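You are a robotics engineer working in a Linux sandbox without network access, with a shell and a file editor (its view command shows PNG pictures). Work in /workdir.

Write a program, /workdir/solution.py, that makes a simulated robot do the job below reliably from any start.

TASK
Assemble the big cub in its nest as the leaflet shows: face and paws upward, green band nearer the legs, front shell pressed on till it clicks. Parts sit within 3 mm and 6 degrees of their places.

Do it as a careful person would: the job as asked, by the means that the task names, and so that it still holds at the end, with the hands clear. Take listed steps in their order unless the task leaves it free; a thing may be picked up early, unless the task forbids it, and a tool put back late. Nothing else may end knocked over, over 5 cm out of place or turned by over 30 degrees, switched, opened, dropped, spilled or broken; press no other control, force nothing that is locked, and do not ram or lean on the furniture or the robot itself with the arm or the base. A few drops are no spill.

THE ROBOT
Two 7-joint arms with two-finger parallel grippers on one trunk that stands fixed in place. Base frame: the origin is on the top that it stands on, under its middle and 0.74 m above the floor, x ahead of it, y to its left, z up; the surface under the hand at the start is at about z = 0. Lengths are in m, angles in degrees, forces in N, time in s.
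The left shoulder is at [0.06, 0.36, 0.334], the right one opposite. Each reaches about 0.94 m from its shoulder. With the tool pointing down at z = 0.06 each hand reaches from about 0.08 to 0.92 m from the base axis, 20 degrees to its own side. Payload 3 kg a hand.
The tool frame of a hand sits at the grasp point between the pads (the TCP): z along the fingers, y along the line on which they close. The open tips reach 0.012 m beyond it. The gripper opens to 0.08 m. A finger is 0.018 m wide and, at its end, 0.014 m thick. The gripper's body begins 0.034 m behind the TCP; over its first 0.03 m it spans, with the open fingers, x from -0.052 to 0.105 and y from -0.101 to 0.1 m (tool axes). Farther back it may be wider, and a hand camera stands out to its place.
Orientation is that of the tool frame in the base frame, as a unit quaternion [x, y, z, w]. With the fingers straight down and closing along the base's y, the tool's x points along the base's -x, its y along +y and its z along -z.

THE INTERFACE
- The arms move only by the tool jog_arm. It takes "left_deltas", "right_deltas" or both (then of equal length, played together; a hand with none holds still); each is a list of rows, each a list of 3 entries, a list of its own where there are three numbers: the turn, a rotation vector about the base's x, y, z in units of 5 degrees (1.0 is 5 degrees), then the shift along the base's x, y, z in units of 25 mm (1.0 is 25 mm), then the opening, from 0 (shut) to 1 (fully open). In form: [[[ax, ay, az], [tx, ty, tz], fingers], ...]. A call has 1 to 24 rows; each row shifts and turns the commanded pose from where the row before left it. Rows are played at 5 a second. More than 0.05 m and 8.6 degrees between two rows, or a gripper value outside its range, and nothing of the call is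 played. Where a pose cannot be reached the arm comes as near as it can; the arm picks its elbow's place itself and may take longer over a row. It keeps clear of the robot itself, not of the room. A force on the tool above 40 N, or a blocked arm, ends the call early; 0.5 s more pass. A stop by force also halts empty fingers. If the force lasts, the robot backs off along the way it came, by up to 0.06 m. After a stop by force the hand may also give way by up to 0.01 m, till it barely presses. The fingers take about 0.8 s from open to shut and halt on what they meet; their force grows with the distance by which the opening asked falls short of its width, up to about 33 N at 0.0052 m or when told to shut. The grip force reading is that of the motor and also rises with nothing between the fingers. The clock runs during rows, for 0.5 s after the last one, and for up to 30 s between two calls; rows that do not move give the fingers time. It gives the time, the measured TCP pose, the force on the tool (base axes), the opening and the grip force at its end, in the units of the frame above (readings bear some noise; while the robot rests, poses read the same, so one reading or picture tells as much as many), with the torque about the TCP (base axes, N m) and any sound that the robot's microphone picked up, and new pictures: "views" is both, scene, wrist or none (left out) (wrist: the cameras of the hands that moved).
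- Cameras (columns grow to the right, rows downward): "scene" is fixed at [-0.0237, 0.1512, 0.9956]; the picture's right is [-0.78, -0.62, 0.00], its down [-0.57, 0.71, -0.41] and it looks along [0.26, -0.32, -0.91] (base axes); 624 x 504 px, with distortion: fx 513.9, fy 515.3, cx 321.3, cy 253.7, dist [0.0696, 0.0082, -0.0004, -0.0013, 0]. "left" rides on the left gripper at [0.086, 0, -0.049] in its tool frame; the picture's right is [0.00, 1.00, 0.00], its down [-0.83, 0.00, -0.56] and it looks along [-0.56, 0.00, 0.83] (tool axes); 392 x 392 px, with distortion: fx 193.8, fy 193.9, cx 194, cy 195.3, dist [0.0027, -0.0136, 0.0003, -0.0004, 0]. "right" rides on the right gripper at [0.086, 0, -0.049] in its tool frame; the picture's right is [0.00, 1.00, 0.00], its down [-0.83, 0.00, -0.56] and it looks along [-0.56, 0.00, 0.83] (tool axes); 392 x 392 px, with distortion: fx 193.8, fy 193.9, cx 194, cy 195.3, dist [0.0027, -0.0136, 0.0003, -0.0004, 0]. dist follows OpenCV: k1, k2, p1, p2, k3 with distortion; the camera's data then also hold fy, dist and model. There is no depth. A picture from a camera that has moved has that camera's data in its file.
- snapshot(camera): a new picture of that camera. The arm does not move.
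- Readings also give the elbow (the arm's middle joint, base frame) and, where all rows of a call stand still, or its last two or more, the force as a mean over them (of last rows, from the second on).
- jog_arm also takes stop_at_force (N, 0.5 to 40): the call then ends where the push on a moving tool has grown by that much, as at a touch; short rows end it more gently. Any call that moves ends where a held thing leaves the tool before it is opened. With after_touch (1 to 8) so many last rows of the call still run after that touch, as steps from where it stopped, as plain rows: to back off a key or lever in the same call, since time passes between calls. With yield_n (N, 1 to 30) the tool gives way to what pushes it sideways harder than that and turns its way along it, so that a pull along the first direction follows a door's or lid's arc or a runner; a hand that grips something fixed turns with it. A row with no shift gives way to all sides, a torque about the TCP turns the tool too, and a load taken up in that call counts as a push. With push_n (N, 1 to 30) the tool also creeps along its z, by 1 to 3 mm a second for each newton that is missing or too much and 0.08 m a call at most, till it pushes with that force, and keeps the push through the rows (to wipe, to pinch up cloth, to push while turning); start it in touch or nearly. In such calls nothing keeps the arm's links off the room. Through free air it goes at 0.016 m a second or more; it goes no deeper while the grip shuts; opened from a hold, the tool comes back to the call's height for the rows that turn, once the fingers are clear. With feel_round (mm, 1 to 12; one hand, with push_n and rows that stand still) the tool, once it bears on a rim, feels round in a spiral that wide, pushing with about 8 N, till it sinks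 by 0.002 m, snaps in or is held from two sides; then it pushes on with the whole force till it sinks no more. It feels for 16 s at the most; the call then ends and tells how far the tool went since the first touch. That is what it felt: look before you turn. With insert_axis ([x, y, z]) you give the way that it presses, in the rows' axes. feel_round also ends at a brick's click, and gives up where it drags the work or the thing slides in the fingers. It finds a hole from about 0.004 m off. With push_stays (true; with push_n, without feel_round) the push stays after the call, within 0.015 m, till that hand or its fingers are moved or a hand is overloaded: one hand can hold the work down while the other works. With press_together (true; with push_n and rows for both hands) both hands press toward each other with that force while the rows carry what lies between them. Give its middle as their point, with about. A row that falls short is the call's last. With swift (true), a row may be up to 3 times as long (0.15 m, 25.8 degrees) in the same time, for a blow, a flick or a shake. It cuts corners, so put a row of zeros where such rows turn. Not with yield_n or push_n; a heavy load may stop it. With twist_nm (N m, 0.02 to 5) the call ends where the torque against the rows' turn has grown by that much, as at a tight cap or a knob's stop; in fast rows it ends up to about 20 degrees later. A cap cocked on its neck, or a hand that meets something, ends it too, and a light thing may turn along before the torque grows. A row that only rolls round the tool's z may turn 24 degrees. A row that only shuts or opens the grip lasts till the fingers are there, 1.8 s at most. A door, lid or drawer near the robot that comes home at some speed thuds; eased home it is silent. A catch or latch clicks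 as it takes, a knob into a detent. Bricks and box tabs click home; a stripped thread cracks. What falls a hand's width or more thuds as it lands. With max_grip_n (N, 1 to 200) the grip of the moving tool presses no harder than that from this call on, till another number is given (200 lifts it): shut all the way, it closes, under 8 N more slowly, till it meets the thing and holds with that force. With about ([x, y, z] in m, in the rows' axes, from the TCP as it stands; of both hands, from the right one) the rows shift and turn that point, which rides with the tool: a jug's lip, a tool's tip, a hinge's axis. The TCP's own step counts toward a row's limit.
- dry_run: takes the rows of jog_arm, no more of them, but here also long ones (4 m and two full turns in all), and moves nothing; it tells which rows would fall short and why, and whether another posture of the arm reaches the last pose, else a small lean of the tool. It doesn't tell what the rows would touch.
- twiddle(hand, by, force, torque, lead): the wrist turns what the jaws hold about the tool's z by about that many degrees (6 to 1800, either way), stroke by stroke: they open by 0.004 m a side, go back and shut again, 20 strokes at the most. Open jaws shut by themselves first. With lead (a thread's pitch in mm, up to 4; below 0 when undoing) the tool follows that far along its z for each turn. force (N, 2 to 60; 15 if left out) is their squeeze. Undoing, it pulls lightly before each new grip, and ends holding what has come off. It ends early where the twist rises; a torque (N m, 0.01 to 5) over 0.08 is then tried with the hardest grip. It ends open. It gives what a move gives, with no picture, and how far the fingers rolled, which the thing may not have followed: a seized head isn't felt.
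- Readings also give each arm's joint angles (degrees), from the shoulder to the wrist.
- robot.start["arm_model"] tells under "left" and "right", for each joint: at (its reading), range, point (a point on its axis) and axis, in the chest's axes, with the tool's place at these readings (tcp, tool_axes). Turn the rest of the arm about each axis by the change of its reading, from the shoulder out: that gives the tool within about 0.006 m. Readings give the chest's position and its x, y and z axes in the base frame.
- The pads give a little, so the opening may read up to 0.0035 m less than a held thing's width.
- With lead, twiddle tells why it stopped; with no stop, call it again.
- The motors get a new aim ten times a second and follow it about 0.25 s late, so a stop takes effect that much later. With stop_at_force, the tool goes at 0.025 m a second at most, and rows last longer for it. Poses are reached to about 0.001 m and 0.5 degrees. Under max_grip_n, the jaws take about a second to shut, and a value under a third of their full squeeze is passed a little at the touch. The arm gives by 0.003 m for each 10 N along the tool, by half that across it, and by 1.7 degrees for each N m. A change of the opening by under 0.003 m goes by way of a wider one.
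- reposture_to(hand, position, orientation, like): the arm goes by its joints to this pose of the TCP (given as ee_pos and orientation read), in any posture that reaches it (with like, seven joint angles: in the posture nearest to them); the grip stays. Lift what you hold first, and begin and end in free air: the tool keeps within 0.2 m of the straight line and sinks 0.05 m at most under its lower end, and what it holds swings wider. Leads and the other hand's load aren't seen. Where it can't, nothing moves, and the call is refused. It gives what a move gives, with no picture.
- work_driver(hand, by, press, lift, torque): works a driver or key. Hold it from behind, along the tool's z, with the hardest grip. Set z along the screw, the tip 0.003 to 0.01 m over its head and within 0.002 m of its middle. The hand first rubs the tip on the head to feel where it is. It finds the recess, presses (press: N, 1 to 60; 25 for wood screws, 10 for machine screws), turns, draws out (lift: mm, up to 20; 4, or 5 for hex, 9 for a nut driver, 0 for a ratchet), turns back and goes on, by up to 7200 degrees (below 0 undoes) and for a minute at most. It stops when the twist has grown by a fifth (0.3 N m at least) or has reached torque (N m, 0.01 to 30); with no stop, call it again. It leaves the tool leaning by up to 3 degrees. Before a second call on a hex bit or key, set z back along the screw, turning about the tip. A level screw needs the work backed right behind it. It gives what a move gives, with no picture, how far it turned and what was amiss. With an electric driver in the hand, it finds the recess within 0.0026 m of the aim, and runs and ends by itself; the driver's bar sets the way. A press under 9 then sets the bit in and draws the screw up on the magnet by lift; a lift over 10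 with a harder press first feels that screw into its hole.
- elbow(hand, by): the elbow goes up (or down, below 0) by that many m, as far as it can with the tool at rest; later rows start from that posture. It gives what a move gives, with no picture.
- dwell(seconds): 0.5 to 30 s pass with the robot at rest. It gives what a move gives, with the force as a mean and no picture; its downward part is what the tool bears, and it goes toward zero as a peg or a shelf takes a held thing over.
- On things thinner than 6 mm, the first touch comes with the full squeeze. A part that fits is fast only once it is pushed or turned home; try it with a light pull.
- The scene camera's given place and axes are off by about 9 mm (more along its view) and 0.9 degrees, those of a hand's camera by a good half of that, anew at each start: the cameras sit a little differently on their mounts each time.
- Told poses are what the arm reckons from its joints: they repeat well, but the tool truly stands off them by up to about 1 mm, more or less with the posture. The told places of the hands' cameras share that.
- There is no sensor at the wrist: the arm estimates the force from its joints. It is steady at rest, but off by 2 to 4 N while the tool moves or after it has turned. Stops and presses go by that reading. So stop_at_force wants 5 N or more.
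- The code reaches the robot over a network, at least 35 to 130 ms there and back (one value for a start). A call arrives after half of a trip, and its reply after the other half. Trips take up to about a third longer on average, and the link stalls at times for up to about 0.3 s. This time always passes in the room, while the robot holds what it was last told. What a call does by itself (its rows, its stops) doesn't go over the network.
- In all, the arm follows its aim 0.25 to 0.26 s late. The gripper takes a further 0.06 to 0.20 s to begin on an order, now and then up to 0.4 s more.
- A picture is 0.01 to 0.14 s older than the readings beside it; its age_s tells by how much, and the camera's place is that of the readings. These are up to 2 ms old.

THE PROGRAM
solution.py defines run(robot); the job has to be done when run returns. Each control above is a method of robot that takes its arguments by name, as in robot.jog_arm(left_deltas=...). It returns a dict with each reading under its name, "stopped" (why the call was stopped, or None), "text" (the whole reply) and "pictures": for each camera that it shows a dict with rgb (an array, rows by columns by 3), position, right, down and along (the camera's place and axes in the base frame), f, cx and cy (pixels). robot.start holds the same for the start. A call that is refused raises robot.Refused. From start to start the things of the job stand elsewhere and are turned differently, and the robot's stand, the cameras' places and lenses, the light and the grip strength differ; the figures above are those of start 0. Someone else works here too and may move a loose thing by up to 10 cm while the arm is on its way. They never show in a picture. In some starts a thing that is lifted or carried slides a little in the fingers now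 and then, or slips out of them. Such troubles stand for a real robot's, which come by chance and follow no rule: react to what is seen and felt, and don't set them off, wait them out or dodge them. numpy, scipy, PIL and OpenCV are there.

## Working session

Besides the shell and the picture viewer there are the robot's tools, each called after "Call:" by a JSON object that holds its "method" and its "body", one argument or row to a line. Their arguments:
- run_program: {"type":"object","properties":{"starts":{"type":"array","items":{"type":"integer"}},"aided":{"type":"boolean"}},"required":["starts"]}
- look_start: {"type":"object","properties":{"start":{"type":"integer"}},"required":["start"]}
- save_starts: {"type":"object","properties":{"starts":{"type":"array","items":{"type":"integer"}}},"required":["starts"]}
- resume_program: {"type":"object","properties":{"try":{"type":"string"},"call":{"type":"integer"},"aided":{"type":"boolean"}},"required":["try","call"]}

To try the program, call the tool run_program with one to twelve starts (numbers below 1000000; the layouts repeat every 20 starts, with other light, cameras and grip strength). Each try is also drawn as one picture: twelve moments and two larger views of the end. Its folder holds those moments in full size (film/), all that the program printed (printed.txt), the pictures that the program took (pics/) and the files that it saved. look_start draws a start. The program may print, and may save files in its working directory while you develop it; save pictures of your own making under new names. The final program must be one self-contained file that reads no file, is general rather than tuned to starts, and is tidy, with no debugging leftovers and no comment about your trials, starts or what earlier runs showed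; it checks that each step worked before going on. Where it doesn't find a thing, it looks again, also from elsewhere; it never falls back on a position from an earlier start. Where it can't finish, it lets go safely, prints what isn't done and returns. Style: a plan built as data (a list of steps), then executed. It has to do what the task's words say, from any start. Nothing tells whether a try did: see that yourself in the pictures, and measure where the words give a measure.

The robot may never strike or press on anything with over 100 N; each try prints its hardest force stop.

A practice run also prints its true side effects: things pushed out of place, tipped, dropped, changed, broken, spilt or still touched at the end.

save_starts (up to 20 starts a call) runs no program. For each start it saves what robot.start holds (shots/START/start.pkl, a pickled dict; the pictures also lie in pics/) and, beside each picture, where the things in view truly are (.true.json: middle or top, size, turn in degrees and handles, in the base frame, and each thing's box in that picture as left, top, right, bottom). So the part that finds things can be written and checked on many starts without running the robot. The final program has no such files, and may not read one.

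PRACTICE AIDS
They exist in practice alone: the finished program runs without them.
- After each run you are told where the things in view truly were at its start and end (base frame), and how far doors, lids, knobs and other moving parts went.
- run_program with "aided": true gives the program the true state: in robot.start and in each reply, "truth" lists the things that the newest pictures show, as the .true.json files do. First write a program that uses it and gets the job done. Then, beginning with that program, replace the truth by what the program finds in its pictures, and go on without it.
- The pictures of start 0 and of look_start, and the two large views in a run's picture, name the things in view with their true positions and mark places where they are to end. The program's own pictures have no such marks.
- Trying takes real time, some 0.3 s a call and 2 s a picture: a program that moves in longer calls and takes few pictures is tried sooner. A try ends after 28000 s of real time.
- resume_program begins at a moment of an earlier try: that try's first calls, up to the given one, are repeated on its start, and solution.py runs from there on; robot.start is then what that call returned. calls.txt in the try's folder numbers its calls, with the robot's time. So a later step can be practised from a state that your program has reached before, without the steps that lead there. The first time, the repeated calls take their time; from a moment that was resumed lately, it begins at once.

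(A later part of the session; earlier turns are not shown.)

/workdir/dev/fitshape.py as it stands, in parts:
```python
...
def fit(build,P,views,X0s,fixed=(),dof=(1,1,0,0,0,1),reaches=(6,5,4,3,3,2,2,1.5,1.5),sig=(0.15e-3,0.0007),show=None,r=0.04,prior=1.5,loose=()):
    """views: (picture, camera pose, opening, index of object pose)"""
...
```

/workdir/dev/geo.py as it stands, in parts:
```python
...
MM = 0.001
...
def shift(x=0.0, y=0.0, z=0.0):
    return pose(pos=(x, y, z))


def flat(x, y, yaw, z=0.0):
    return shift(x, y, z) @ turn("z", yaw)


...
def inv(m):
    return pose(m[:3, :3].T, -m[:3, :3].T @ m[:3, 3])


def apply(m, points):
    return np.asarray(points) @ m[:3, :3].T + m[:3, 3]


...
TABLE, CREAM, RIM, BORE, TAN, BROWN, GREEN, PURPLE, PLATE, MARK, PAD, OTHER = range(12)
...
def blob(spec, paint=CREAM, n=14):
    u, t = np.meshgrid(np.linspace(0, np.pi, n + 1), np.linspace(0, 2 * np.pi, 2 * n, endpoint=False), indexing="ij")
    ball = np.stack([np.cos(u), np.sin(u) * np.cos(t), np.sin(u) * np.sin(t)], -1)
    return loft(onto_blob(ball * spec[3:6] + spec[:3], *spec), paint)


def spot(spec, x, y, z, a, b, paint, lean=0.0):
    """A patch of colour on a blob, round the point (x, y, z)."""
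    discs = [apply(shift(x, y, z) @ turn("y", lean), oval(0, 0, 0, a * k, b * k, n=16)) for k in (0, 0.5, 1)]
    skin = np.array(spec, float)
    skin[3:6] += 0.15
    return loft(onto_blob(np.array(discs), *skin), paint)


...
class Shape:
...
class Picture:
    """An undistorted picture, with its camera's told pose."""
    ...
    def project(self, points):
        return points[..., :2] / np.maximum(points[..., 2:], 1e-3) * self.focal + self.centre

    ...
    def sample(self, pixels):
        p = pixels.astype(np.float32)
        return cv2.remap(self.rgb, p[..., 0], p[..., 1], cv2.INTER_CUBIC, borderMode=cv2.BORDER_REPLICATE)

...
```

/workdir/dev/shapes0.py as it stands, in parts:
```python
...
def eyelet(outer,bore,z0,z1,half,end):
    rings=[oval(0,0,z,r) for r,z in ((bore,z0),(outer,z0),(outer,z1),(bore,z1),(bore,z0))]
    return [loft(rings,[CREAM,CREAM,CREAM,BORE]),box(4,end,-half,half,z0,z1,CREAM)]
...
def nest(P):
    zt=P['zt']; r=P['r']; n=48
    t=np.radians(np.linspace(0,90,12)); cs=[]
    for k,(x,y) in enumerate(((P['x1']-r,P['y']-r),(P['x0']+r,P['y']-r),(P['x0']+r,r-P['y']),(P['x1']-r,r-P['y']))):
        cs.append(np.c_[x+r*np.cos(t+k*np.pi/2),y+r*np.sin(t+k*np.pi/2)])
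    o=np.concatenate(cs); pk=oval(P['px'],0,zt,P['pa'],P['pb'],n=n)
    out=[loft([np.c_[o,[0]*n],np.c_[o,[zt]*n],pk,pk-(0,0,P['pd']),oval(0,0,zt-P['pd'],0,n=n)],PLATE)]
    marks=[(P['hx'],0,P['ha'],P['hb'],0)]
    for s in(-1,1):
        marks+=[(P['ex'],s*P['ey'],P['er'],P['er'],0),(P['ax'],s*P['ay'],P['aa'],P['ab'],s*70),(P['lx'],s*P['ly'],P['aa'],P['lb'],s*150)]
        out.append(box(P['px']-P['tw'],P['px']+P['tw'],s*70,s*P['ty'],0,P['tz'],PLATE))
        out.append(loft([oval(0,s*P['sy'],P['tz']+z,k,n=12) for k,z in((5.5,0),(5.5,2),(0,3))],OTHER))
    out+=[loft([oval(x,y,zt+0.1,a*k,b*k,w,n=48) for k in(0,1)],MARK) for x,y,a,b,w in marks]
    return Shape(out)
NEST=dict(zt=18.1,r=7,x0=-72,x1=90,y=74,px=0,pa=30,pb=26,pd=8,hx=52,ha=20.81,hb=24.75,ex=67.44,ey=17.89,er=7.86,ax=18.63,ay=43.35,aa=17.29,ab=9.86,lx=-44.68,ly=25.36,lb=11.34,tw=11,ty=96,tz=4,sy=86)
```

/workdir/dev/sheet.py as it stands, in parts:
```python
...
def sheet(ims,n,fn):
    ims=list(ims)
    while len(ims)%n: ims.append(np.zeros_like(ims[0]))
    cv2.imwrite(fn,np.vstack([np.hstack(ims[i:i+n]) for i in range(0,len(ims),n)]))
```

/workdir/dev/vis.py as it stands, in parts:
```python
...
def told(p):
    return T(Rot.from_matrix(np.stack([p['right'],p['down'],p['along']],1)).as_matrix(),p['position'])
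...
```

```bash
cd /workdir; cat dev/fitshape.py dev/sheet.py dev/vis.py dev/e2.py dev/e3.py dev/e6.py; python3 - <<'E'
import json
print(json.dumps(json.load(open('shots/6/pics/000_scene.true.json')))[:3000])
import pickle
s=pickle.load(open('shots/6/start.pkl','rb'))
print(s.keys()); print(s['text'])
E
```

```text
import pickle,sys,time,json,os
from geo import *
import shapes0 as S
from sheet import sheet
np.set_printoptions(precision=3,suppress=True,linewidth=170)
MOUNT=pose(Rotation.from_matrix(np.array([[0,-0.82706,-0.56213],[1,0,0],[0,-0.56213,0.82706]])).as_matrix(),[0.086,0,-0.0488])
def fingers(op):
    g=op*500
    return Shape([box(-11,11,s*(g-1.5),s*(g+17),-13,14,OTHER) for s in(-1,1)]+[box(-13,13,s*(g+2),s*(g+32),-45,-5,OTHER) for s in(-1,1)]+[box(-35,35,-60,60,-60,-34,OTHER)])
def overlay(pic,pix,good,X,r,size=390):
    uv=pic.project(X); h=r*pic.focal[0]/X[2]; s=size/(2*h)
    M=np.array([[-s,0,size/2+s*uv[0]],[0,-s,size/2+s*uv[1]]])
    im=cv2.warpAffine(np.clip(pic.rgb[:,:,::-1],0,255).astype(np.uint8),M,(size,size),flags=cv2.INTER_CUBIC)
    for q,g in zip(pix@M[:,:2].T+M[:,2],good): cv2.circle(im,tuple(np.rint(q*8).astype(int)),6,(0,255,0) if g else (0,0,255),-1,cv2.LINE_AA,3)
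    return im
def fit(build,P,views,X0s,fixed=(),dof=(1,1,0,0,0,1),reaches=(6,5,4,3,3,2,2,1.5,1.5),sig=(0.15e-3,0.0007),show=None,r=0.04,prior=1.5,loose=()):
    """views: (picture, camera pose, opening, index of object pose)"""
    P=dict(P); P0=dict(P); keys=[k for k in P if k not in fixed]; Xs=[x.copy() for x in X0s]; D=[np.zeros(6) for v in views]; dil=0
    nk=len(keys); nx=6*len(Xs)
    dofs=np.broadcast_to(dof,(len(Xs),6)).ravel()
    for it,reach in enumerate(reaches):
        sh=build(P); dV=[(build({**P,k:P[k]+1e-3}).points-sh.points)/1e-3 for k in keys]
        N=nk+nx+1+6*len(views); A=np.zeros((N,N)); g=np.zeros(N); ims=[]; rs=[]
        for vi,(pic,C,op,xi) in enumerate(views):
            M=twist(D[vi])@inv(C)@Xs[xi]
            items=[(sh,M)]+([(fingers(op),inv(C)@pic.told@inv(MOUNT))] if op else [])
            d=Drawing(pic,items,pic.window(apply(M,sh.points),8),3); o=d.outline([0],1.5)
            pix=pic.project(o['place']); off,st=find_edges(pic,pix,o['normal'],o['inner'],o['outer'],reach)
            Xo=apply(inv(M),o['place']); F=sh.faces[o['face']]; tri=sh.points[F]
            E=np.stack([tri[:,1]-tri[:,0],tri[:,2]-tri[:,0]],2); bc=np.einsum('nij,nj->ni',np.linalg.pinv(E,1e-4),Xo-tri[:,0]); bc=np.clip(np.c_[1-bc.sum(1),bc],0,1); bc/=bc.sum(1,keepdims=True)
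            Xc=o['place']; n=o['normal']*pic.focal; G=np.c_[n,-(n*Xc[:,:2]).sum(1)/Xc[:,2]]/Xc[:,2:]; Go=G@M[:3,:3]
            J=np.zeros((len(pix),N))
            for k in range(nk): J[:,k]=(Go*np.einsum('ni,nij->nj',bc,dV[k][F])).sum(1)
            J[:,nk+6*xi:nk+6*xi+6]=np.c_[Go,np.cross(Xo,Go)]
            sgn=np.sign(COLOURS[o['inner']].sum(1)-COLOURS[o['outer']].sum(1)); J[:,nk+nx]=sgn
            J[:,nk+nx+1+6*vi:nk+nx+7+6*vi]=np.c_[G,np.cross(Xc,G)]
            e=off-dil*sgn; w=np.clip(st/15,0,1)/(1+(e/(0.2*reach))**2)/0.3**2/4
            A+=J.T@(J*w[:,None]); g+=J.T@(w*e); rs.append(e[st>5])
            if show and it==len(reaches)-1: ims.append(overlay(pic,pix,(np.abs(e)<0.5)&(st>3),apply(M,sh.middle),r))
        pw=np.r_[[1/(prior*(8 if k in loose else 1))**2 for k in keys],np.where(dofs,1e2,1e14),1/0.1**2,np.tile([sig[0]**-2]*3+[sig[1]**-2]*3,len(views))]
        cur=np.r_[[P[k]-P0[k] for k in keys],np.zeros(nx),dil,np.concatenate(D)]
        damp=np.zeros(N); damp[:nk]=[(1e6 if it<1 else 30 if k in('p','q','fp','fq','k0','k1','k2') else 0.1 if k in loose else 2) for k in keys]
        dx=np.linalg.solve(A+np.diag(pw+damp),g-pw*cur)
        for k,v in zip(keys,dx): P[k]+=v
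        for i in range(len(Xs)): Xs[i]=Xs[i]@twist(dx[nk+6*i:nk+6*i+6])
        dil+=dx[nk+nx]; D=[D[i]+dx[nk+nx+1+6*i:nk+nx+7+6*i] for i in range(len(views))]
    rs=np.concatenate(rs); sd=np.sqrt(np.diag(np.linalg.inv(A+np.diag(pw))))
    print('n',len(rs),'mad',np.median(np.abs(rs))*1.48,'dil',dil)
    print(' '.join(f'{k}={P[k]:.2f}({s:.2f})' for k,s in zip(keys,sd)))
    for X in Xs: print(X[:3,3]*1000,Rotation.from_matrix(X[:3,:3]).as_euler('ZYX',degrees=True))
    if show: sheet(ims[:8],4,show)
    return P,Xs,D
if __name__=='__main__':
    L=pickle.load(open('../runs/003_start6/log.pkl','rb')); H=np.load('H6.npy')
    V=lambda t:[(q,q.told@H,0.08,0) for q in [Picture(p) for p in L if p['tag']==t]]
    R=json.load(open('fit.json')) if os.path.exists('fit.json') else {}
    jobs=dict(nest=(S.nest,S.NEST,flat(0.2411,0.0306,-0.2),dict(fixed=('hx','px','pa','pb','pd','sy'),r=0.12)),
      arm=(S.arm,S.ARM,flat(0.265,-0.2,153)@shift(-0.021,-0.0003),dict(dof=(1,1,0,0,1,1))),
      leg=(S.leg,S.LEG,flat(0.167,-0.136,43)@shift(-0.020,0.001),{}),
      head=(S.head,S.HEAD,flat(0.351,0.338,7)@shift(-0.025,0.0003),dict(r=0.045,loose=('pl',),fixed=('mx','mz'))),
      front=(S.front,S.FRONT,flat(0.332,0.187,-15)@shift(0,0.001),{}),
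      back=(S.back,S.BACK,flat(0.22,0.196,-14)@shift(-0.0005,0.001),dict(loose=[a+str(i) for a in 'oi' for i in range(5)])))
    for t in sys.argv[1:]:
        b,P,X,k=jobs[t]; t0=time.time(); print('==',t)
        P,Xs,D=fit(b,{**P,**R.get(t,{})},V(t),[X],show=f'../v/{t}.png',**k); R[t]=P; print(time.time()-t0)
    json.dump(R,open('fit.json','w'))
import pickle,cv2,numpy as np
def proj(p,X):
    X=np.atleast_2d(X)-p['position']
    c=np.stack([X@p['right'],X@p['down'],X@p['along']],-1)
    return np.stack([p['cx']+p['f']*c[:,0]/c[:,2],p['cy']+p['fy']*c[:,1]/c[:,2]],-1),c[:,2]
def crop(p,X,r,size=390):
    (uv,),(z,)=proj(p,X); h=r*p['f']/z
    s=size/(2*h)
    M=np.array([[-s,0,size/2+s*uv[0]],[0,-s,size/2+s*uv[1]]])
    return cv2.warpAffine(p['rgb'][:,:,::-1].copy(),M,(size,size),flags=cv2.INTER_CUBIC)
def sheet(ims,n,fn):
    ims=list(ims)
    while len(ims)%n: ims.append(np.zeros_like(ims[0]))
    cv2.imwrite(fn,np.vstack([np.hstack(ims[i:i+n]) for i in range(0,len(ims),n)]))
import pickle,cv2,numpy as np
from scipy.spatial.transform import Rotation as Rot
from scipy.optimize import least_squares
from scipy import ndimage as ndi
np.set_printoptions(precision=4,suppress=True,linewidth=170)
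MOUNT_R=np.array([[0,-0.82706,-0.56213],[1,0,0],[0,-0.56213,0.82706]])
MOUNT_P=np.array([0.086,0,-0.0488])
def T(R=np.eye(3),p=(0,0,0)):
    M=np.eye(4);M[:3,:3]=R;M[:3,3]=p;return M
def expT(v): return T(Rot.from_rotvec(v[3:6]).as_matrix(),v[:3])
def inv(M): return T(M[:3,:3].T,-M[:3,:3].T@M[:3,3])
def ap(M,X): return X@M[:3,:3].T+M[:3,3]
def told(p):
    return T(Rot.from_matrix(np.stack([p['right'],p['down'],p['along']],1)).as_matrix(),p['position'])
def project(p,X):
    x=X[...,0]/X[...,2];y=X[...,1]/X[...,2];k1,k2,p1,p2,k3=p['dist'];r=x*x+y*y
    g=1+r*(k1+r*(k2+r*k3))
    return np.stack([p['cx']+p['f']*(x*g+2*p1*x*y+p2*(r+2*x*x)),p['cy']+p['fy']*(y*g+p1*(r+2*y*y)+2*p2*x*y)],-1)
def rays(p,uv):
    K=np.array([[p['f'],0,p['cx']],[0,p['fy'],p['cy']],[0,0,1]])
    n=cv2.undistortPoints(np.asarray(uv,float).reshape(-1,1,2),K,np.array(p['dist'],float)).reshape(-1,2)
    return np.c_[n,np.ones(len(n))]
def onplane(C,d,z):
    d=d@C[:3,:3].T; return C[:3,3]+d*((z-C[2,3])/d[:,2])[:,None]
def samp(im,uv):
    uv=np.asarray(uv); 
    if im.ndim==2: return ndi.map_coordinates(im,[uv[...,1],uv[...,0]],order=1,mode='nearest')
    return np.stack([samp(im[...,c],uv) for c in range(im.shape[2])],-1)
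def run(robot):
    b=Bot(robot)
    b.move('right',[0.35,-0.5,0.35])
    b.move('left',[0.3,0.3,0.25])
    def ring(name,c,views):
        for yaw,pitch,dist,off in views:
            p,R=look_pose(c,yaw,pitch,dist,off)
            b.move('left',p,R); robot.dwell(seconds=0.5)
            b.snap('left',name)
            print(name,yaw,pitch,p.round(3),(b.pose('left')[0]-p).round(4),b.last['left_joint angles'])
        p,R=b.pose('left'); b.move('left',[p[0],p[1],0.16]); b.move('left',[p[0],p[1],0.16],DOWN)
    ring('nest',[0.25,0.03,0.02],[(0,34,0.2,0),(0,34,0.15,0),(0,15,0.15,10),(0,0,0.16,10),(-45,0,0.16,10),(-90,0,0.16,10),(-90,25,0.16,0),(-135,10,0.16,10),(-60,-15,0.16,15),(0,0,0.16,10),(45,0,0.16,10),(90,0,0.16,10),(90,25,0.16,0)])
    V=[(0,15,0.10,19),(0,0,0.085,25),(0,-20,0.09,25),(-45,0,0.09,20),(-90,0,0.09,20),(-90,-20,0.09,20),(-135,0,0.09,20),(-60,0,0.12,0),(0,0,0.13,0),(45,0,0.09,20),(90,0,0.09,20),(90,-20,0.09,20)]
    ring('back',[0.22,0.196,0.018],V)
    ring('front',[0.332,0.187,0.012],[(0,15,0.11,19),(-45,0,0.11,20),(-90,0,0.1,20),(-90,-20,0.1,20),(-135,0,0.1,20),(0,0,0.14,0),(90,0,0.1,20),(90,-20,0.1,20)])
    ring('head',[0.351,0.338,0.02],V)
    ring('arm',[0.265,-0.2,0.012],[v for v in V if v[0]<60])
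    ring('leg',[0.167,-0.136,0.016],[v for v in V if v[0]<40])
    b.save()
def run(robot):
    b=Bot(robot)
    b.move('right',[0.35,-0.5,0.35])
    b.move('left',[0.3,0.2,0.25])
    def dry(h,poses):
        p0,R0=b.pose(h); rows=[]
        for p,R in poses:
            p=np.array(p)
            rows.append([(Rot.from_matrix(R@R0.T).as_rotvec(degrees=True)/5).tolist(),((p-p0)/0.025).tolist(),1.0]); p0,R0=p,R
        try:
            o=robot.dry_run(**{h+'_deltas':rows}); print({k:v for k,v in o.items()})
        except robot.Refused as e: print('refused',e)
    dry('left',[([0.3,0.1,0.1],DOWN),([0.3,0.1,0.012],DOWN)])
    dry('left',[([0.2,0.0,0.1],DOWN),([0.2,0.0,0.012],DOWN),([0.17,0,0.012],DOWN),([0.15,0,0.012],DOWN),([0.13,0,0.012],DOWN),([0.1,0,0.012],DOWN),([0.05,0,0.012],DOWN)])
    dry('left',[([0.25,0.0,0.1],rz(-90)@DOWN),([0.25,0.0,0.012],rz(-180)@DOWN)]+[([x,0,0.012],rz(-180)@DOWN) for x in (0.17,0.15,0.13,0.11,0.09,0.07)])
    dry('left',[([0.25,0.0,0.1],rz(a)@DOWN) for a in (60,90,110,130,150,170,190)])
    dry('left',[([0.2,0.2,0.1],DOWN),([0.092,0.224,0.1],DOWN),([0.092,0.224,0.015],DOWN)])
    dry('left',[([0.35,-0.3,0.3],DOWN),([0.35,-0.45,0.3],DOWN)])
    # commanded against measured
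    print(b.pose('left')[0]); robot.dwell(seconds=1)
    for i in range(4):
        o=b.jog('left',[[[0,0,0],[0,0,0],1.0]]); print(o['left_ee_pos'],o['left_orientation'],o['time'])
    for i in range(4):
        o=b.jog('left',[[[0,0,0],[0.01,0,0],1.0]]); print(o['left_ee_pos'],o['left_orientation'],o['time'])
    o=b.jog('left',[[[0,0,0],[1.6,0,0],1.0]]); print(o['left_ee_pos'],o['time'])
    o=b.jog('left',[[[0,0,0],[-1.6,0,0],1.0]]); print(o['left_ee_pos'],o['time'])
    for i in range(4):
        o=robot.dwell(seconds=0.5); print(o['left_ee_pos'],o['left_orientation'],o['time'])
    for p,yaw,pitch in [([0.22,0.1,0.25],-90,-20),([0.22,0.05,0.2],-150,-25),([0.22,0.0,0.15],-180,-30),([0.22,-0.05,0.2],-210,-25),([0.2,0.0,0.35],-180,0)]:
        b.move('left',p,rz(yaw)@ry(pitch)@DOWN); robot.dwell(seconds=0.5); b.snap('left'); print(b.last['left_joint angles'])
    b.snap('scene')
    b.save()
def run(robot):
    import pickle,re
    rng=np.random.default_rng(1)
    K={s:Linkage(robot.start,s) for s in('left','right')}
    last=dict(robot.start)
    def cur(h): return pose(Rotation.from_quat(last[h+'_orientation']).as_matrix(),last[h+'_ee_pos'])
    def row(a,b): return [(Rotation.from_matrix(b[:3,:3]@a[:3,:3].T).as_rotvec(degrees=True)/5).tolist(),((b[:3,3]-a[:3,3])/0.025).tolist(),0.5]
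    def rep(h,M,q):
        o=robot.reposture_to(hand=h,position=M[:3,3].tolist(),orientation=Rotation.from_matrix(M[:3,:3]).as_quat().tolist(),like=list(map(float,q))); last.update(o)
        print('rep',np.round(q,1),o[h+'_joint angles'],(K[h].tool(o[h+'_joint angles'])[0]-cur(h))[:3,3].round(4))
    for h,s in(('left',1),('right',-1)):
        M=flat(0.33,0.36*s,0,0.55)@DOWN; q,ok=K[h].solve(M,[0,-40,0,130,0,90,0]); rep(h,M,q[0])
    out=[]
    for h,s in(('left',1),('right',-1)):
        oth='right' if h=='left' else 'left'
        ob=K[oth].body(last[oth+'_joint angles'])[1][0]
        M=flat(0.28,0.05*s,0,0.2)@DOWN; q,ok=K[h].solve(M,[55,-10,0,150,0,40,55]); rep(h,M,q[0])
        n=0
        while n<70:
            P=flat(rng.uniform(-0.02,0.25),rng.uniform(-0.38,0.38),rng.uniform(-180,180),0.015)@DOWN
            seeds=rng.uniform([-100,-80,-160,60,-160,-30,-209],[160,80,160,174,160,120,119],(300,7))
            q,ok=K[h].solve(P,seeds,40)
            if not ok.any(): continue
            g=K[h].own_gap(K[h].body(q[ok])[1],ob,K[oth].radii)
            if not -0.025<g.max()<0.03: continue
            n+=1
            o=robot.dry_run(**{h+'_deltas':[row(cur(h),P)]})
            res='no' if 'no clear' in o['text'] else 'yes'
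            out.append((h,P,g.max(),q[ok][g.argmax()],res)); print(h,P[:2,3].round(3),round(yaw_of(P@DOWN)),round(g.max()*1000),res,q[ok][g.argmax()].round(),o['text'][30:110])
        M=flat(0.33,0.36*s,0,0.55)@DOWN; q,ok=K[h].solve(M,[0,-40,0,130,0,90,0]); rep(h,M,q[0])
    pickle.dump(out,open('probe.pkl','wb'))
{"time_s": 0.0, "things": [{"name": "back shell", "centre": [0.22, 0.196, 0.014], "size": [0.05, 0.058, 0.027], "yaw": -104.0, "tilt": 0, "foot_top_z": [0.0, 0.027], "box": [283, 287, 313, 314]}, {"name": "big cub arm", "centre": [0.265, -0.2, 0.009], "size": [0.017, 0.053, 0.018], "yaw": 63.0, "tilt": 3, "foot_top_z": [-0.001, 0.018], "box": [477, 417, 510, 435]}, {"name": "big cub arm", "centre": [0.093, 0.162, 0.009], "size": [0.017, 0.053, 0.018], "yaw": -34.0, "tilt": 3, "foot_top_z": [-0.001, 0.018], "box": [253, 339, 264, 368]}, {"name": "big cub leg", "centre": [0.167, -0.136, 0.014], "size": [0.02, 0.054, 0.027], "yaw": -47.0, "tilt": 0, "foot_top_z": [0.0, 0.027], "box": [414, 419, 429, 458]}, {"name": "big cub leg", "centre": [0.422, -0.199, 0.014], "size": [0.02, 0.054, 0.027], "yaw": 76.0, "tilt": 0, "foot_top_z": [0.0, 0.027], "box": [532, 355, 559, 375]}, {"name": "big cub head", "centre": [0.351, 0.338, 0.018], "size": [0.051, 0.063, 0.035], "yaw": -83.0, "tilt": 0, "foot_top_z": [0.0, 0.035], "box": [287, 215, 314, 240]}, {"name": "front shell", "centre": [0.332, 0.187, 0.009], "size": [0.05, 0.058, 0.017], "yaw": -105.0, "tilt": 0, "foot_top_z": [0.0, 0.017], "box": [329, 263, 358, 286]}, {"name": "big cub leaflet", "centre": [0.512, 0.069, 0.133], "size": [0.42, 0.193, 0.265], "yaw": -98.0, "tilt": 0, "foot_top_z": [0.0, 0.265], "box": [344, 87, 588, 354]}]}
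dict_keys(['stopped', 'text', 'time', 'left_ee_pos', 'left_orientation', 'left_ft_force', 'left_moment', 'left_opening', 'left_finger_force', 'left_joint angles', 'left_elbow', 'right_ee_pos', 'right_orientation', 'right_ft_force', 'right_moment', 'right_opening', 'right_finger_force', 'right_joint angles', 'right_elbow', 'chest position', 'chest axes', 'pictures', 'arm_model'])
time: 0.0
left_ee_pos: [0.5044, 0.4219, 0.2795]
left_orientation: [0.0, 1.0, 0.0, 0.0]
left_ft_force: [0.0, 0.0, 0.0]
left_moment: [0.0, 0.0, 0.0]
left_opening: 0.08
left_finger_force: 0.1
left_joint angles: [-8.8, -13.1, 0.9, 141.6, 0.3, 51.6, -8.1]
left_elbow: [0.0689, 0.36, 0.6608]
right_ee_pos: [0.538, -0.0482, 0.3116]
right_orientation: [0.0, 1.0, 0.0, 0.001]
right_ft_force: [0.0, 0.0, 0.0]
right_moment: [0.0, 0.0, 0.0]
right_opening: 0.08
right_finger_force: 0.0
right_joint angles: [28.3, 5.0, 4.9, 115.5, -0.5, 59.5, 33.4]
right_elbow: [0.1531, -0.3021, 0.6419]
chest position: [-0.0, -0.0001, 0.3341]
chest axes: [[1.0, 0.0, 0.0], [0.0, 1.0, 0.0], [0.0, 0.0, 1.0]]
```

View /workdir/start0/pics/000_scene.png

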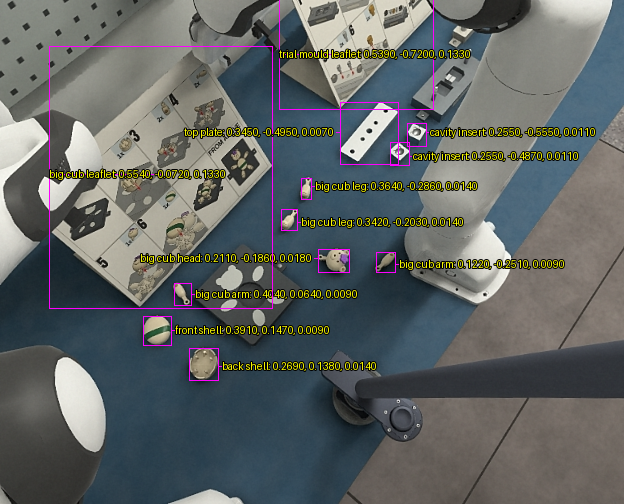

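```bash
cd /workdir/dev; python3 - <<'E'
import pickle,sys,time,json
from fitshape import *
L=pickle.load(open('../runs/003_start6/log.pkl','rb')); H=np.load('H6.npy')
V=lambda t:[(q,q.told@H,0.08,0) for q in [Picture(p) for p in L if p['tag']==t]]
R=json.load(open('fit.json'))
# symmetric arm: body centre at the ring's mid height
def arm(P):
    P=dict(P); P['z0']=P['z']-P['h']; P['z1']=P['z']+P['h']; P['c']=P['b']
    b=np.array([P['x'],0,P['z'],P['a'],P['b'],P['c'],P['p'],2.0])
    return Shape(S.eyelet(P['ro'],P['ri'],P['z0'],P['z1'],P['hw'],18)+[blob(b),blob(np.array([P['sx'],0,P['sz'],P['sa'],P['sb'],P['sc']]),TAN,8)])
P=dict(x=30.2,z=8.6,a=17.6,b=8.4,p=2.6,ro=5.45,ri=2.9,h=3.5,hw=3.35,sx=41,sz=15,sa=4,sb=3.8,sc=2)
P,Xs,D=fit(arm,P,V('arm'),[flat(0.265,-0.2,153)@shift(-0.021,-0.0003)],show='../v/arm.png',dof=(1,1,1,0,1,1),fixed=('z',))
E
```

```text
n 3392 mad 0.3181441154316956 dil 0.19496177763707145
x=30.28(0.07) a=17.77(0.06) b=8.56(0.03) p=2.63(0.02) ro=5.45(0.04) ri=2.92(0.04) h=3.47(0.06) hw=3.36(0.04) sx=40.03(0.09) sz=16.12(0.13) sa=3.20(0.03) sb=3.58(0.04) sc=3.15(0.32)
[ 283.411 -208.945   -0.665] [153.044  -1.663  -0.002]
```

View /workdir/v/arm.png

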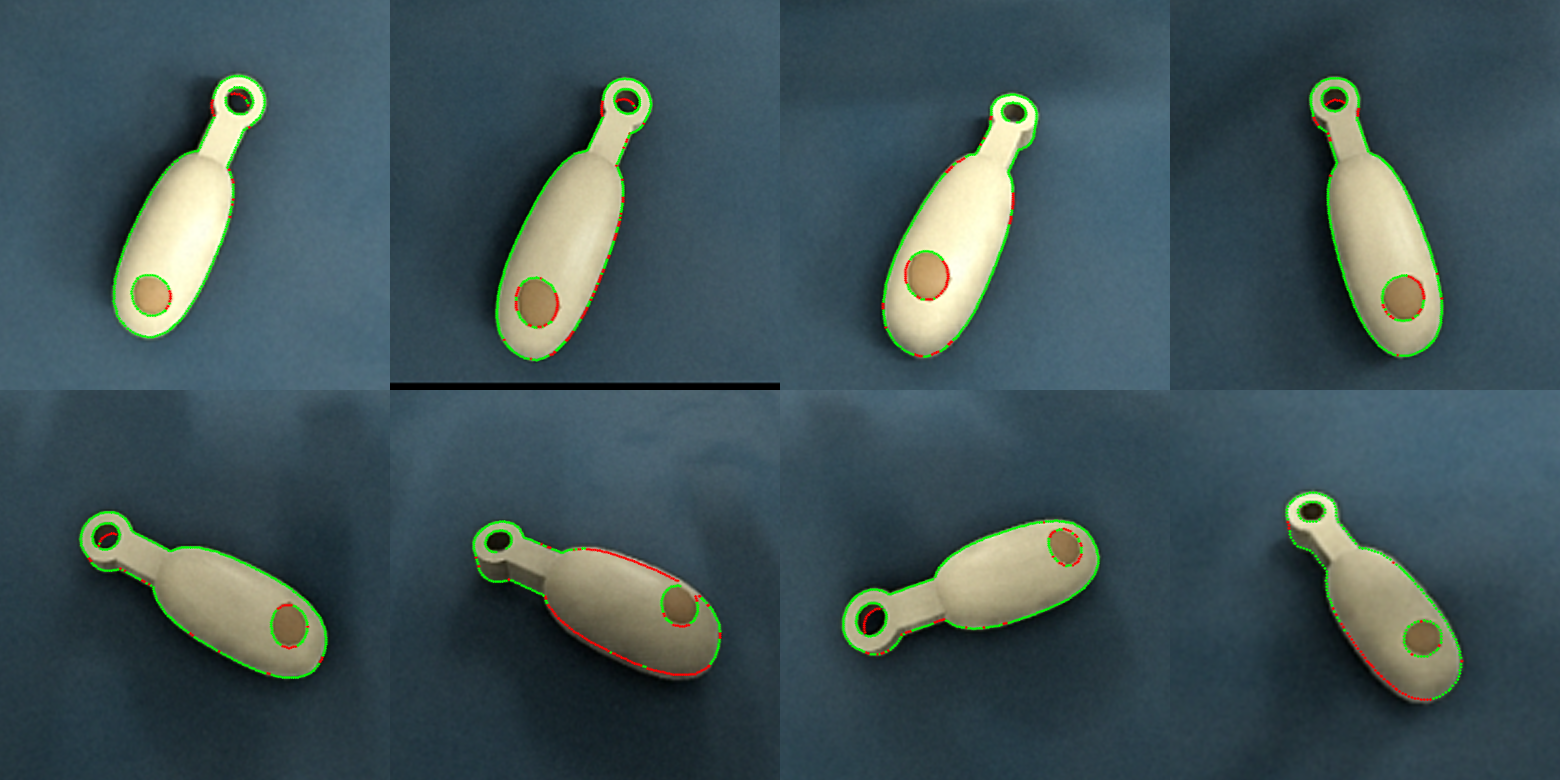

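```bash
cd /workdir/dev; python3 - <<'E'
import pickle,sys,time,json
from fitshape import *
L=pickle.load(open('../runs/003_start6/log.pkl','rb')); H=np.load('H6.npy')
V=lambda t:[(q,q.told@H,0.08,0) for q in [Picture(p) for p in L if p['tag']==t]]
R=json.load(open('fit.json'))
def arm(P):
    P=dict(P); P['z0']=P['zr']-P['h']; P['z1']=P['zr']+P['h']
    b=np.array([P['x'],0,P['z'],P['a'],P['b'],P['c'],P['p'],P['q']])
    return Shape(S.eyelet(P['ro'],P['ri'],P['z0'],P['z1'],P['hw'],18)+[blob(b),spot(b,P['sx'],0,16,P['sa'],P['sb'],TAN)])
P=dict(x=30.2,z=8.5,zr=8.5,a=17.6,b=8.4,c=8.5,p=2.6,q=2.7,ro=5.45,ri=2.9,h=3.5,hw=3.35,sx=41,sa=4,sb=3.8)
P,Xs,D=fit(arm,P,V('arm'),[flat(0.265,-0.2,153)@shift(-0.021,-0.0003)],show='../v/arm.png',dof=(1,1,1,0,1,1),fixed=('z',))
P,Xs,D=fit(arm,P,V('arm'),Xs,show='../v/arm.png',dof=(1,1,1,0,1,1),fixed=('z',))
E
python3 fitshape.py leg head front back nest
```

```text
n 3462 mad 0.24181466573571161 dil 0.07243897762523363
x=30.21(0.07) zr=9.19(0.14) a=17.79(0.05) b=8.39(0.03) c=9.02(0.09) p=2.61(0.02) q=2.87(0.06) ro=5.50(0.04) ri=2.86(0.03) h=3.52(0.06) hw=3.40(0.04) sx=39.64(0.12) sa=3.77(0.06) sb=3.35(0.05)
[ 283.345 -208.9     -1.137] [152.964  -1.823  -0.   ]
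n 3461 mad 0.2437572310435913 dil 0.06965013570189857
x=30.21(0.07) zr=9.19(0.14) a=17.79(0.05) b=8.39(0.03) c=9.02(0.09) p=2.61(0.02) q=2.87(0.06) ro=5.50(0.04) ri=2.86(0.03) h=3.51(0.06) hw=3.40(0.04) sx=39.63(0.12) sa=3.77(0.06) sb=3.36(0.05)
[ 283.345 -208.898   -1.126] [152.966  -1.814  -0.   ]
== leg
n 3308 mad 0.17593756131330077 dil 0.14101808312580413
x=29.75(0.06) z=8.75(0.19) a=17.28(0.08) b=9.85(0.04) c=9.10(0.24) p=2.71(0.04) q=2.97(0.12) ro=5.45(0.03) ri=2.90(0.03) z0=5.38(0.21) z1=12.33(0.18) hw=3.35(0.03) fx=40.60(0.08) fz=16.70(0.29) fa=7.57(0.09) fb=8.89(0.04) fc=10.11(0.24) fp=2.34(0.05) fq=2.49(0.07) sx=42.17(0.10) sa=1.66(0.05) sb=1.44(0.04) tx=42.26(0.11) ty=4.09(0.09) ta=1.40(0.04) tb=1.21(0.04) uz=14.91(0.94) ua=6.29(0.94) ub=6.23(0.56)
[ 151.597 -149.304   -0.   ] [42.356  0.     0.   ]
3.2034294605255127
== head
n 7987 mad 0.24565137868832024 dil 0.21700342146738505
x=33.14(0.05) z=14.22(0.14) a=20.14(0.04) b=23.62(0.04) c=16.84(0.10) p=2.18(0.01) q=2.21(0.02) ro=5.42(0.02) ri=2.94(0.02) z0=5.86(0.16) z1=12.65(0.14) hw=3.33(0.02) nx=29.79(0.05) nz=34.74(0.12) na=1.89(0.03) nb=2.77(0.03) ex=49.47(0.07) ey=17.79(0.03) ez=15.27(0.14) ea=7.38(0.03) eb=7.48(0.03) ec=4.51(0.09) sx=53.10(0.13) sy=20.28(0.07) sa=4.35(0.11) sb=4.43(0.10) ix=38.12(0.06) iy=9.16(0.02) iz=29.59(0.14) ia=2.12(0.02) ic=1.17(0.23) px=49.19(0.07) pz=27.52(0.13) pl=38.84(0.31) pr=6.74(0.09) pa=4.32(0.10) pb=5.03(0.05) pc=3.84(0.04)
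[325.235 335.044  -0.   ] [7.116 0.    0.   ]
6.823234558105469
== front
n 3738 mad 0.1654582523532195 dil 0.2676326834385795
a=28.85(0.04) b=24.86(0.04) h=12.74(0.55) z=4.51(0.54) p=2.46(0.22) q=2.61(0.22) g0=-14.03(0.03) g1=-1.89(0.02)
[331.843 187.501   0.   ] [-14.966   0.     -0.   ]
2.5664148330688477
== back
n 9276 mad 0.18979593454055363 dil 0.07205619430869838
a=28.67(0.04) b=24.73(0.04) k0=0.80(1.50) k1=0.90(1.50) k2=1.01(0.00) zf=13.85(0.15) zt=21.48(0.13) w=2.10(0.02) o0=12.03(0.12) o1=53.99(0.10) o2=76.03(0.12) o3=134.00(0.08) o4=157.94(0.10) i0=11.91(0.14) i1=54.17(0.13) i2=75.75(0.11) i3=134.04(0.12) i4=157.96(0.11) hx=19.35(0.05) ax=9.38(0.03) ay=13.71(0.03) lx=-15.69(0.04) ly=10.01(0.03) zp=26.96(0.14) rp=1.81(0.02)
[219.398 197.171  -0.   ] [-14.724   0.      0.   ]
5.645740032196045
== nest
n 11304 mad 0.17795081146510464 dil -0.056317532986726024
zt=18.78(0.10) r=9.86(0.07) x0=-72.89(0.07) x1=91.07(0.05) y=75.35(0.05) ha=20.89(0.03) hb=24.82(0.03) ex=67.41(0.06) ey=17.81(0.05) er=7.99(0.04) ax=18.83(0.02) ay=43.17(0.03) aa=17.37(0.02) ab=9.99(0.02) lx=-44.23(0.05) ly=25.26(0.02) lb=11.45(0.02) tw=12.49(0.05) ty=97.92(0.16) tz=3.68(0.28)
[240.742  30.655  -0.   ] [-0.208 -0.     0.   ]
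9.914932012557983
```

```bash
cd /workdir; python3 - <<'E'
import cv2,numpy as np
ims=[cv2.imread(f'v/{n}.png') for n in('arm','leg','head','front','back')]
ims=[cv2.resize(i,None,fx=0.62,fy=0.62,interpolation=cv2.INTER_AREA) for i in ims]
ims.append(ims[0]*0)
cv2.imwrite('v/all.png',np.vstack([np.hstack(ims[i:i+2]) for i in (0,2,4)]))
E
```

```text
(no output)
```

View /workdir/v/all.png

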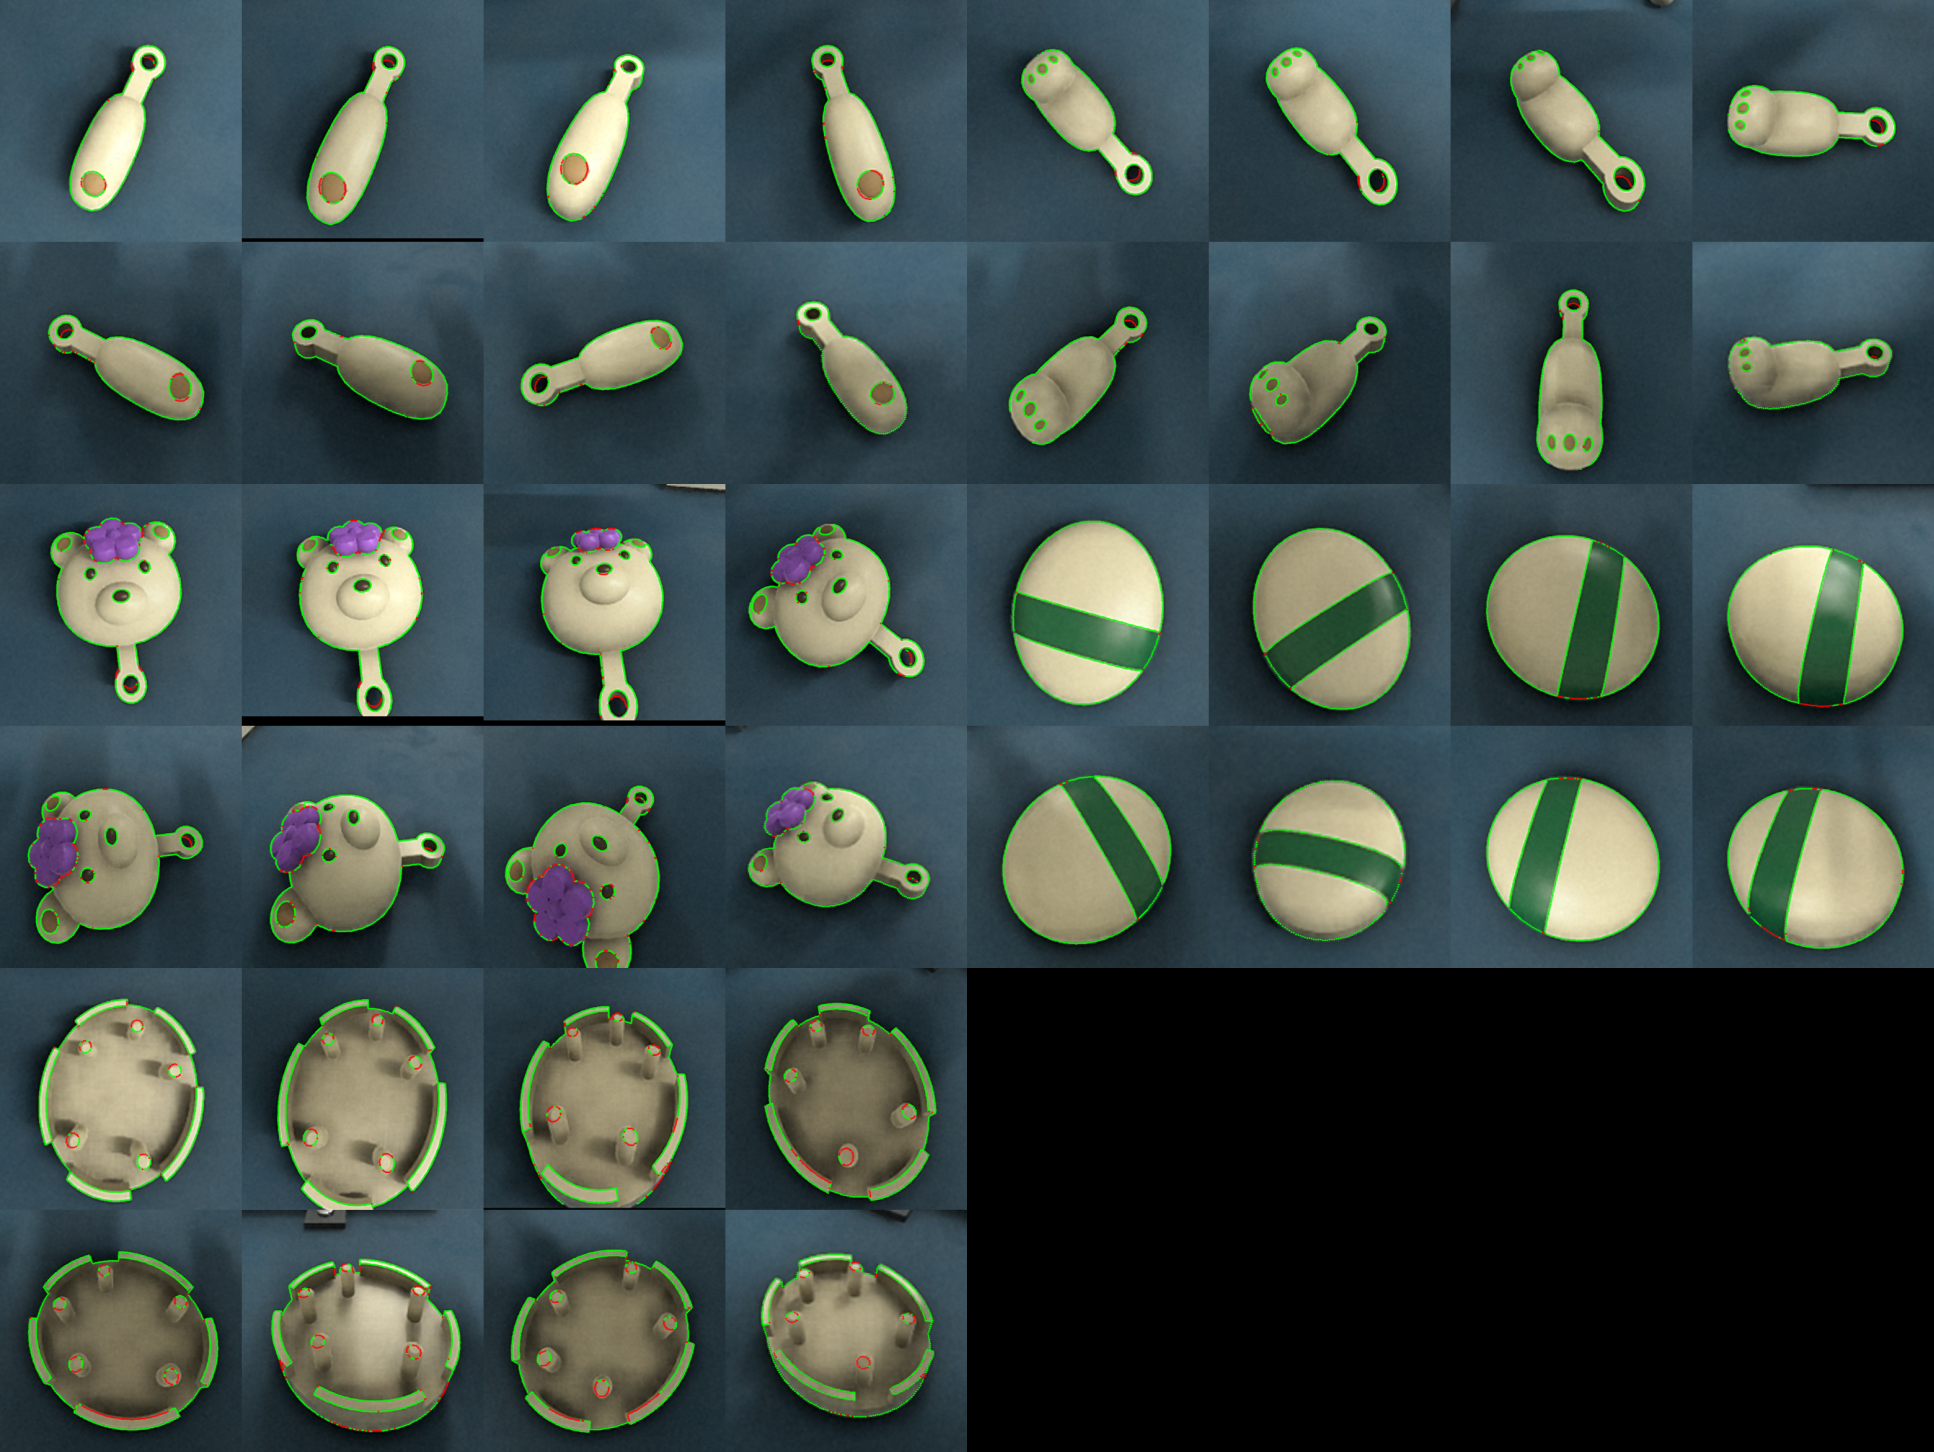

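```bash
cd /workdir/dev; python3 - <<'E'
import pickle,sys,time,json
from fitshape import *
L=pickle.load(open('../runs/003_start6/log.pkl','rb')); H=np.load('H6.npy')
V=[Picture(p) for p in L if p['tag']=='back']
X=flat(0.219398,0.197171,-14.724)
rows=[]
for (px,py) in ((19.3,0),(9.3,13.7),(9.3,-13.7),(-15.7,10),(-15.7,-10)):
    ims=[]
    for q in V:
        g=np.mgrid[-6:6:150j,-6:6:150j]
        P=np.stack([px+g[1],py-g[0],27.0+0*g[0]],-1)*MM
        im=q.sample(q.project(apply(inv(q.told@H)@X,P)))
        im=np.clip((im-im.min())/(im.max()-im.min())*255,0,255).astype(np.uint8)[:,:,::-1].copy()
        cv2.circle(im,(596,596),int(1.7*12.5*8),(0,0,255),1,cv2.LINE_AA,3)
        ims.append(im)
    rows+=ims
sheet(rows,12,'../v/posts.png')
E
```

```text
(no output)
```

View /workdir/v/posts.png

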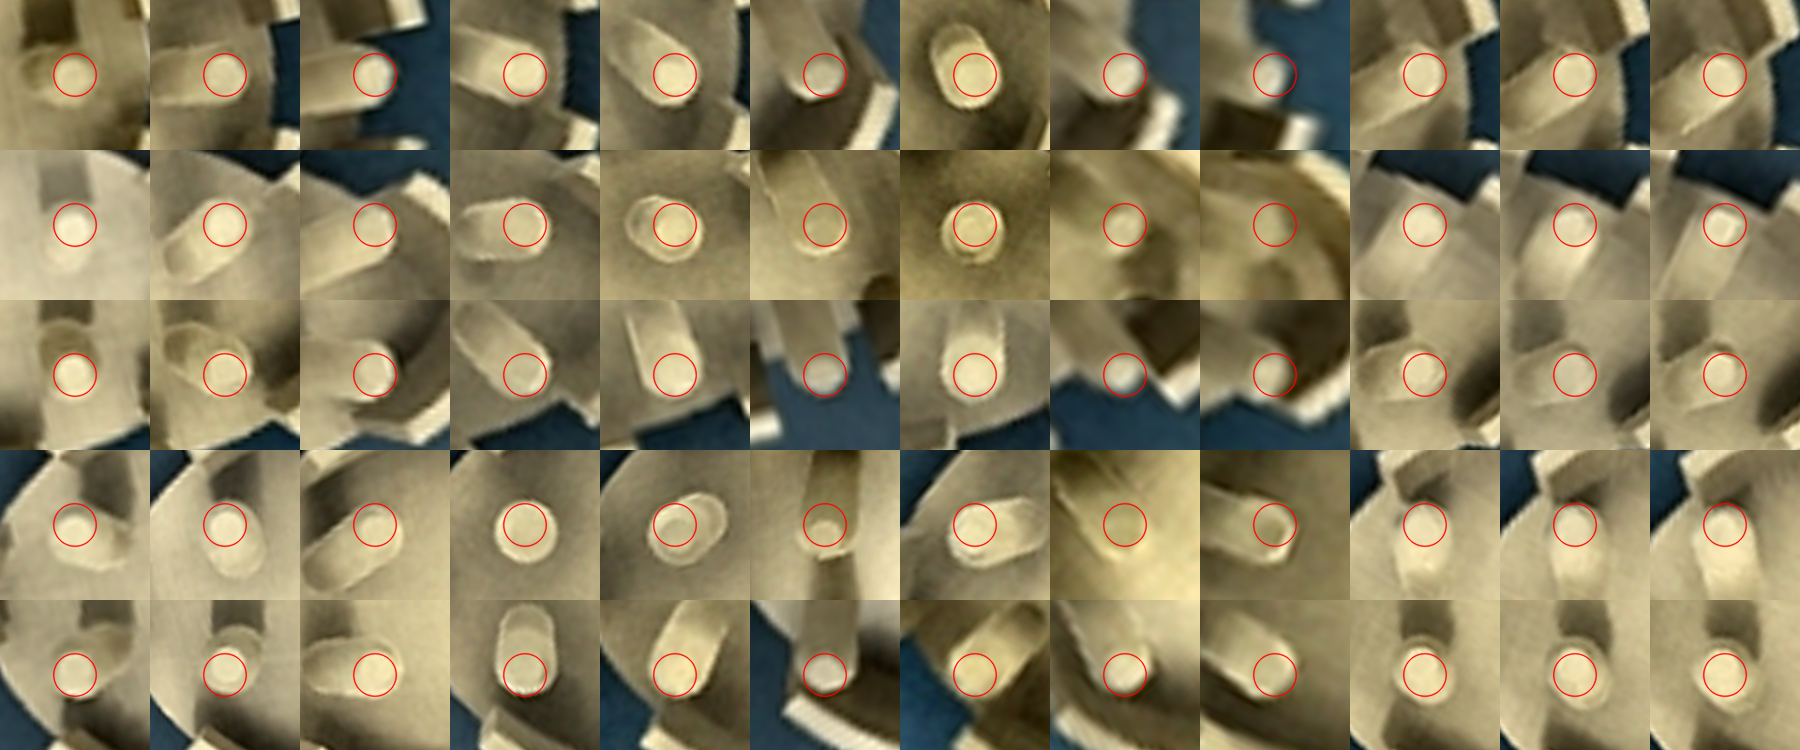

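```bash
cd /workdir/dev; sed -i "s/s\*70),(P\['lx'\],s\*P\['ly'\],P\['aa'\],P\['lb'\],s\*150)/s*P['ad']),(P['lx'],s*P['ly'],P['aa'],P['lb'],s*P['ld'])/; s/NEST=dict(/NEST=dict(ad=71,ld=151,/" shapes0.py; python3 fitshape.py nest; cat H6.npy >/dev/null; python3 -c "
import numpy as np; print(np.load('H6.npy'))"
```

```text
== nest
n 11311 mad 0.17837178067715326 dil -0.01722737526695841
ad=70.01(0.12) ld=149.98(0.13) zt=18.89(0.10) r=10.13(0.07) x0=-72.83(0.07) x1=91.09(0.05) y=75.34(0.05) ha=20.83(0.03) hb=24.77(0.03) ex=67.41(0.06) ey=17.80(0.04) er=7.95(0.04) ax=18.86(0.02) ay=43.14(0.03) aa=17.33(0.02) ab=9.95(0.02) lx=-44.16(0.05) ly=25.24(0.02) lb=11.41(0.02) tw=12.44(0.05) ty=97.67(0.16) tz=4.25(0.28)
[240.688  30.664  -0.   ] [-0.208 -0.     0.   ]
9.903484106063843
[[ 9.99969054e-01 -5.60978355e-03  5.51563453e-03  2.31159214e-03]
 [ 5.60935511e-03  9.99984263e-01  9.31442710e-05  4.29987177e-03]
 [-5.51607025e-03 -6.22022358e-05  9.99984784e-01 -1.32078432e-03]
 [ 0.00000000e+00  0.00000000e+00  0.00000000e+00  1.00000000e+00]]
```

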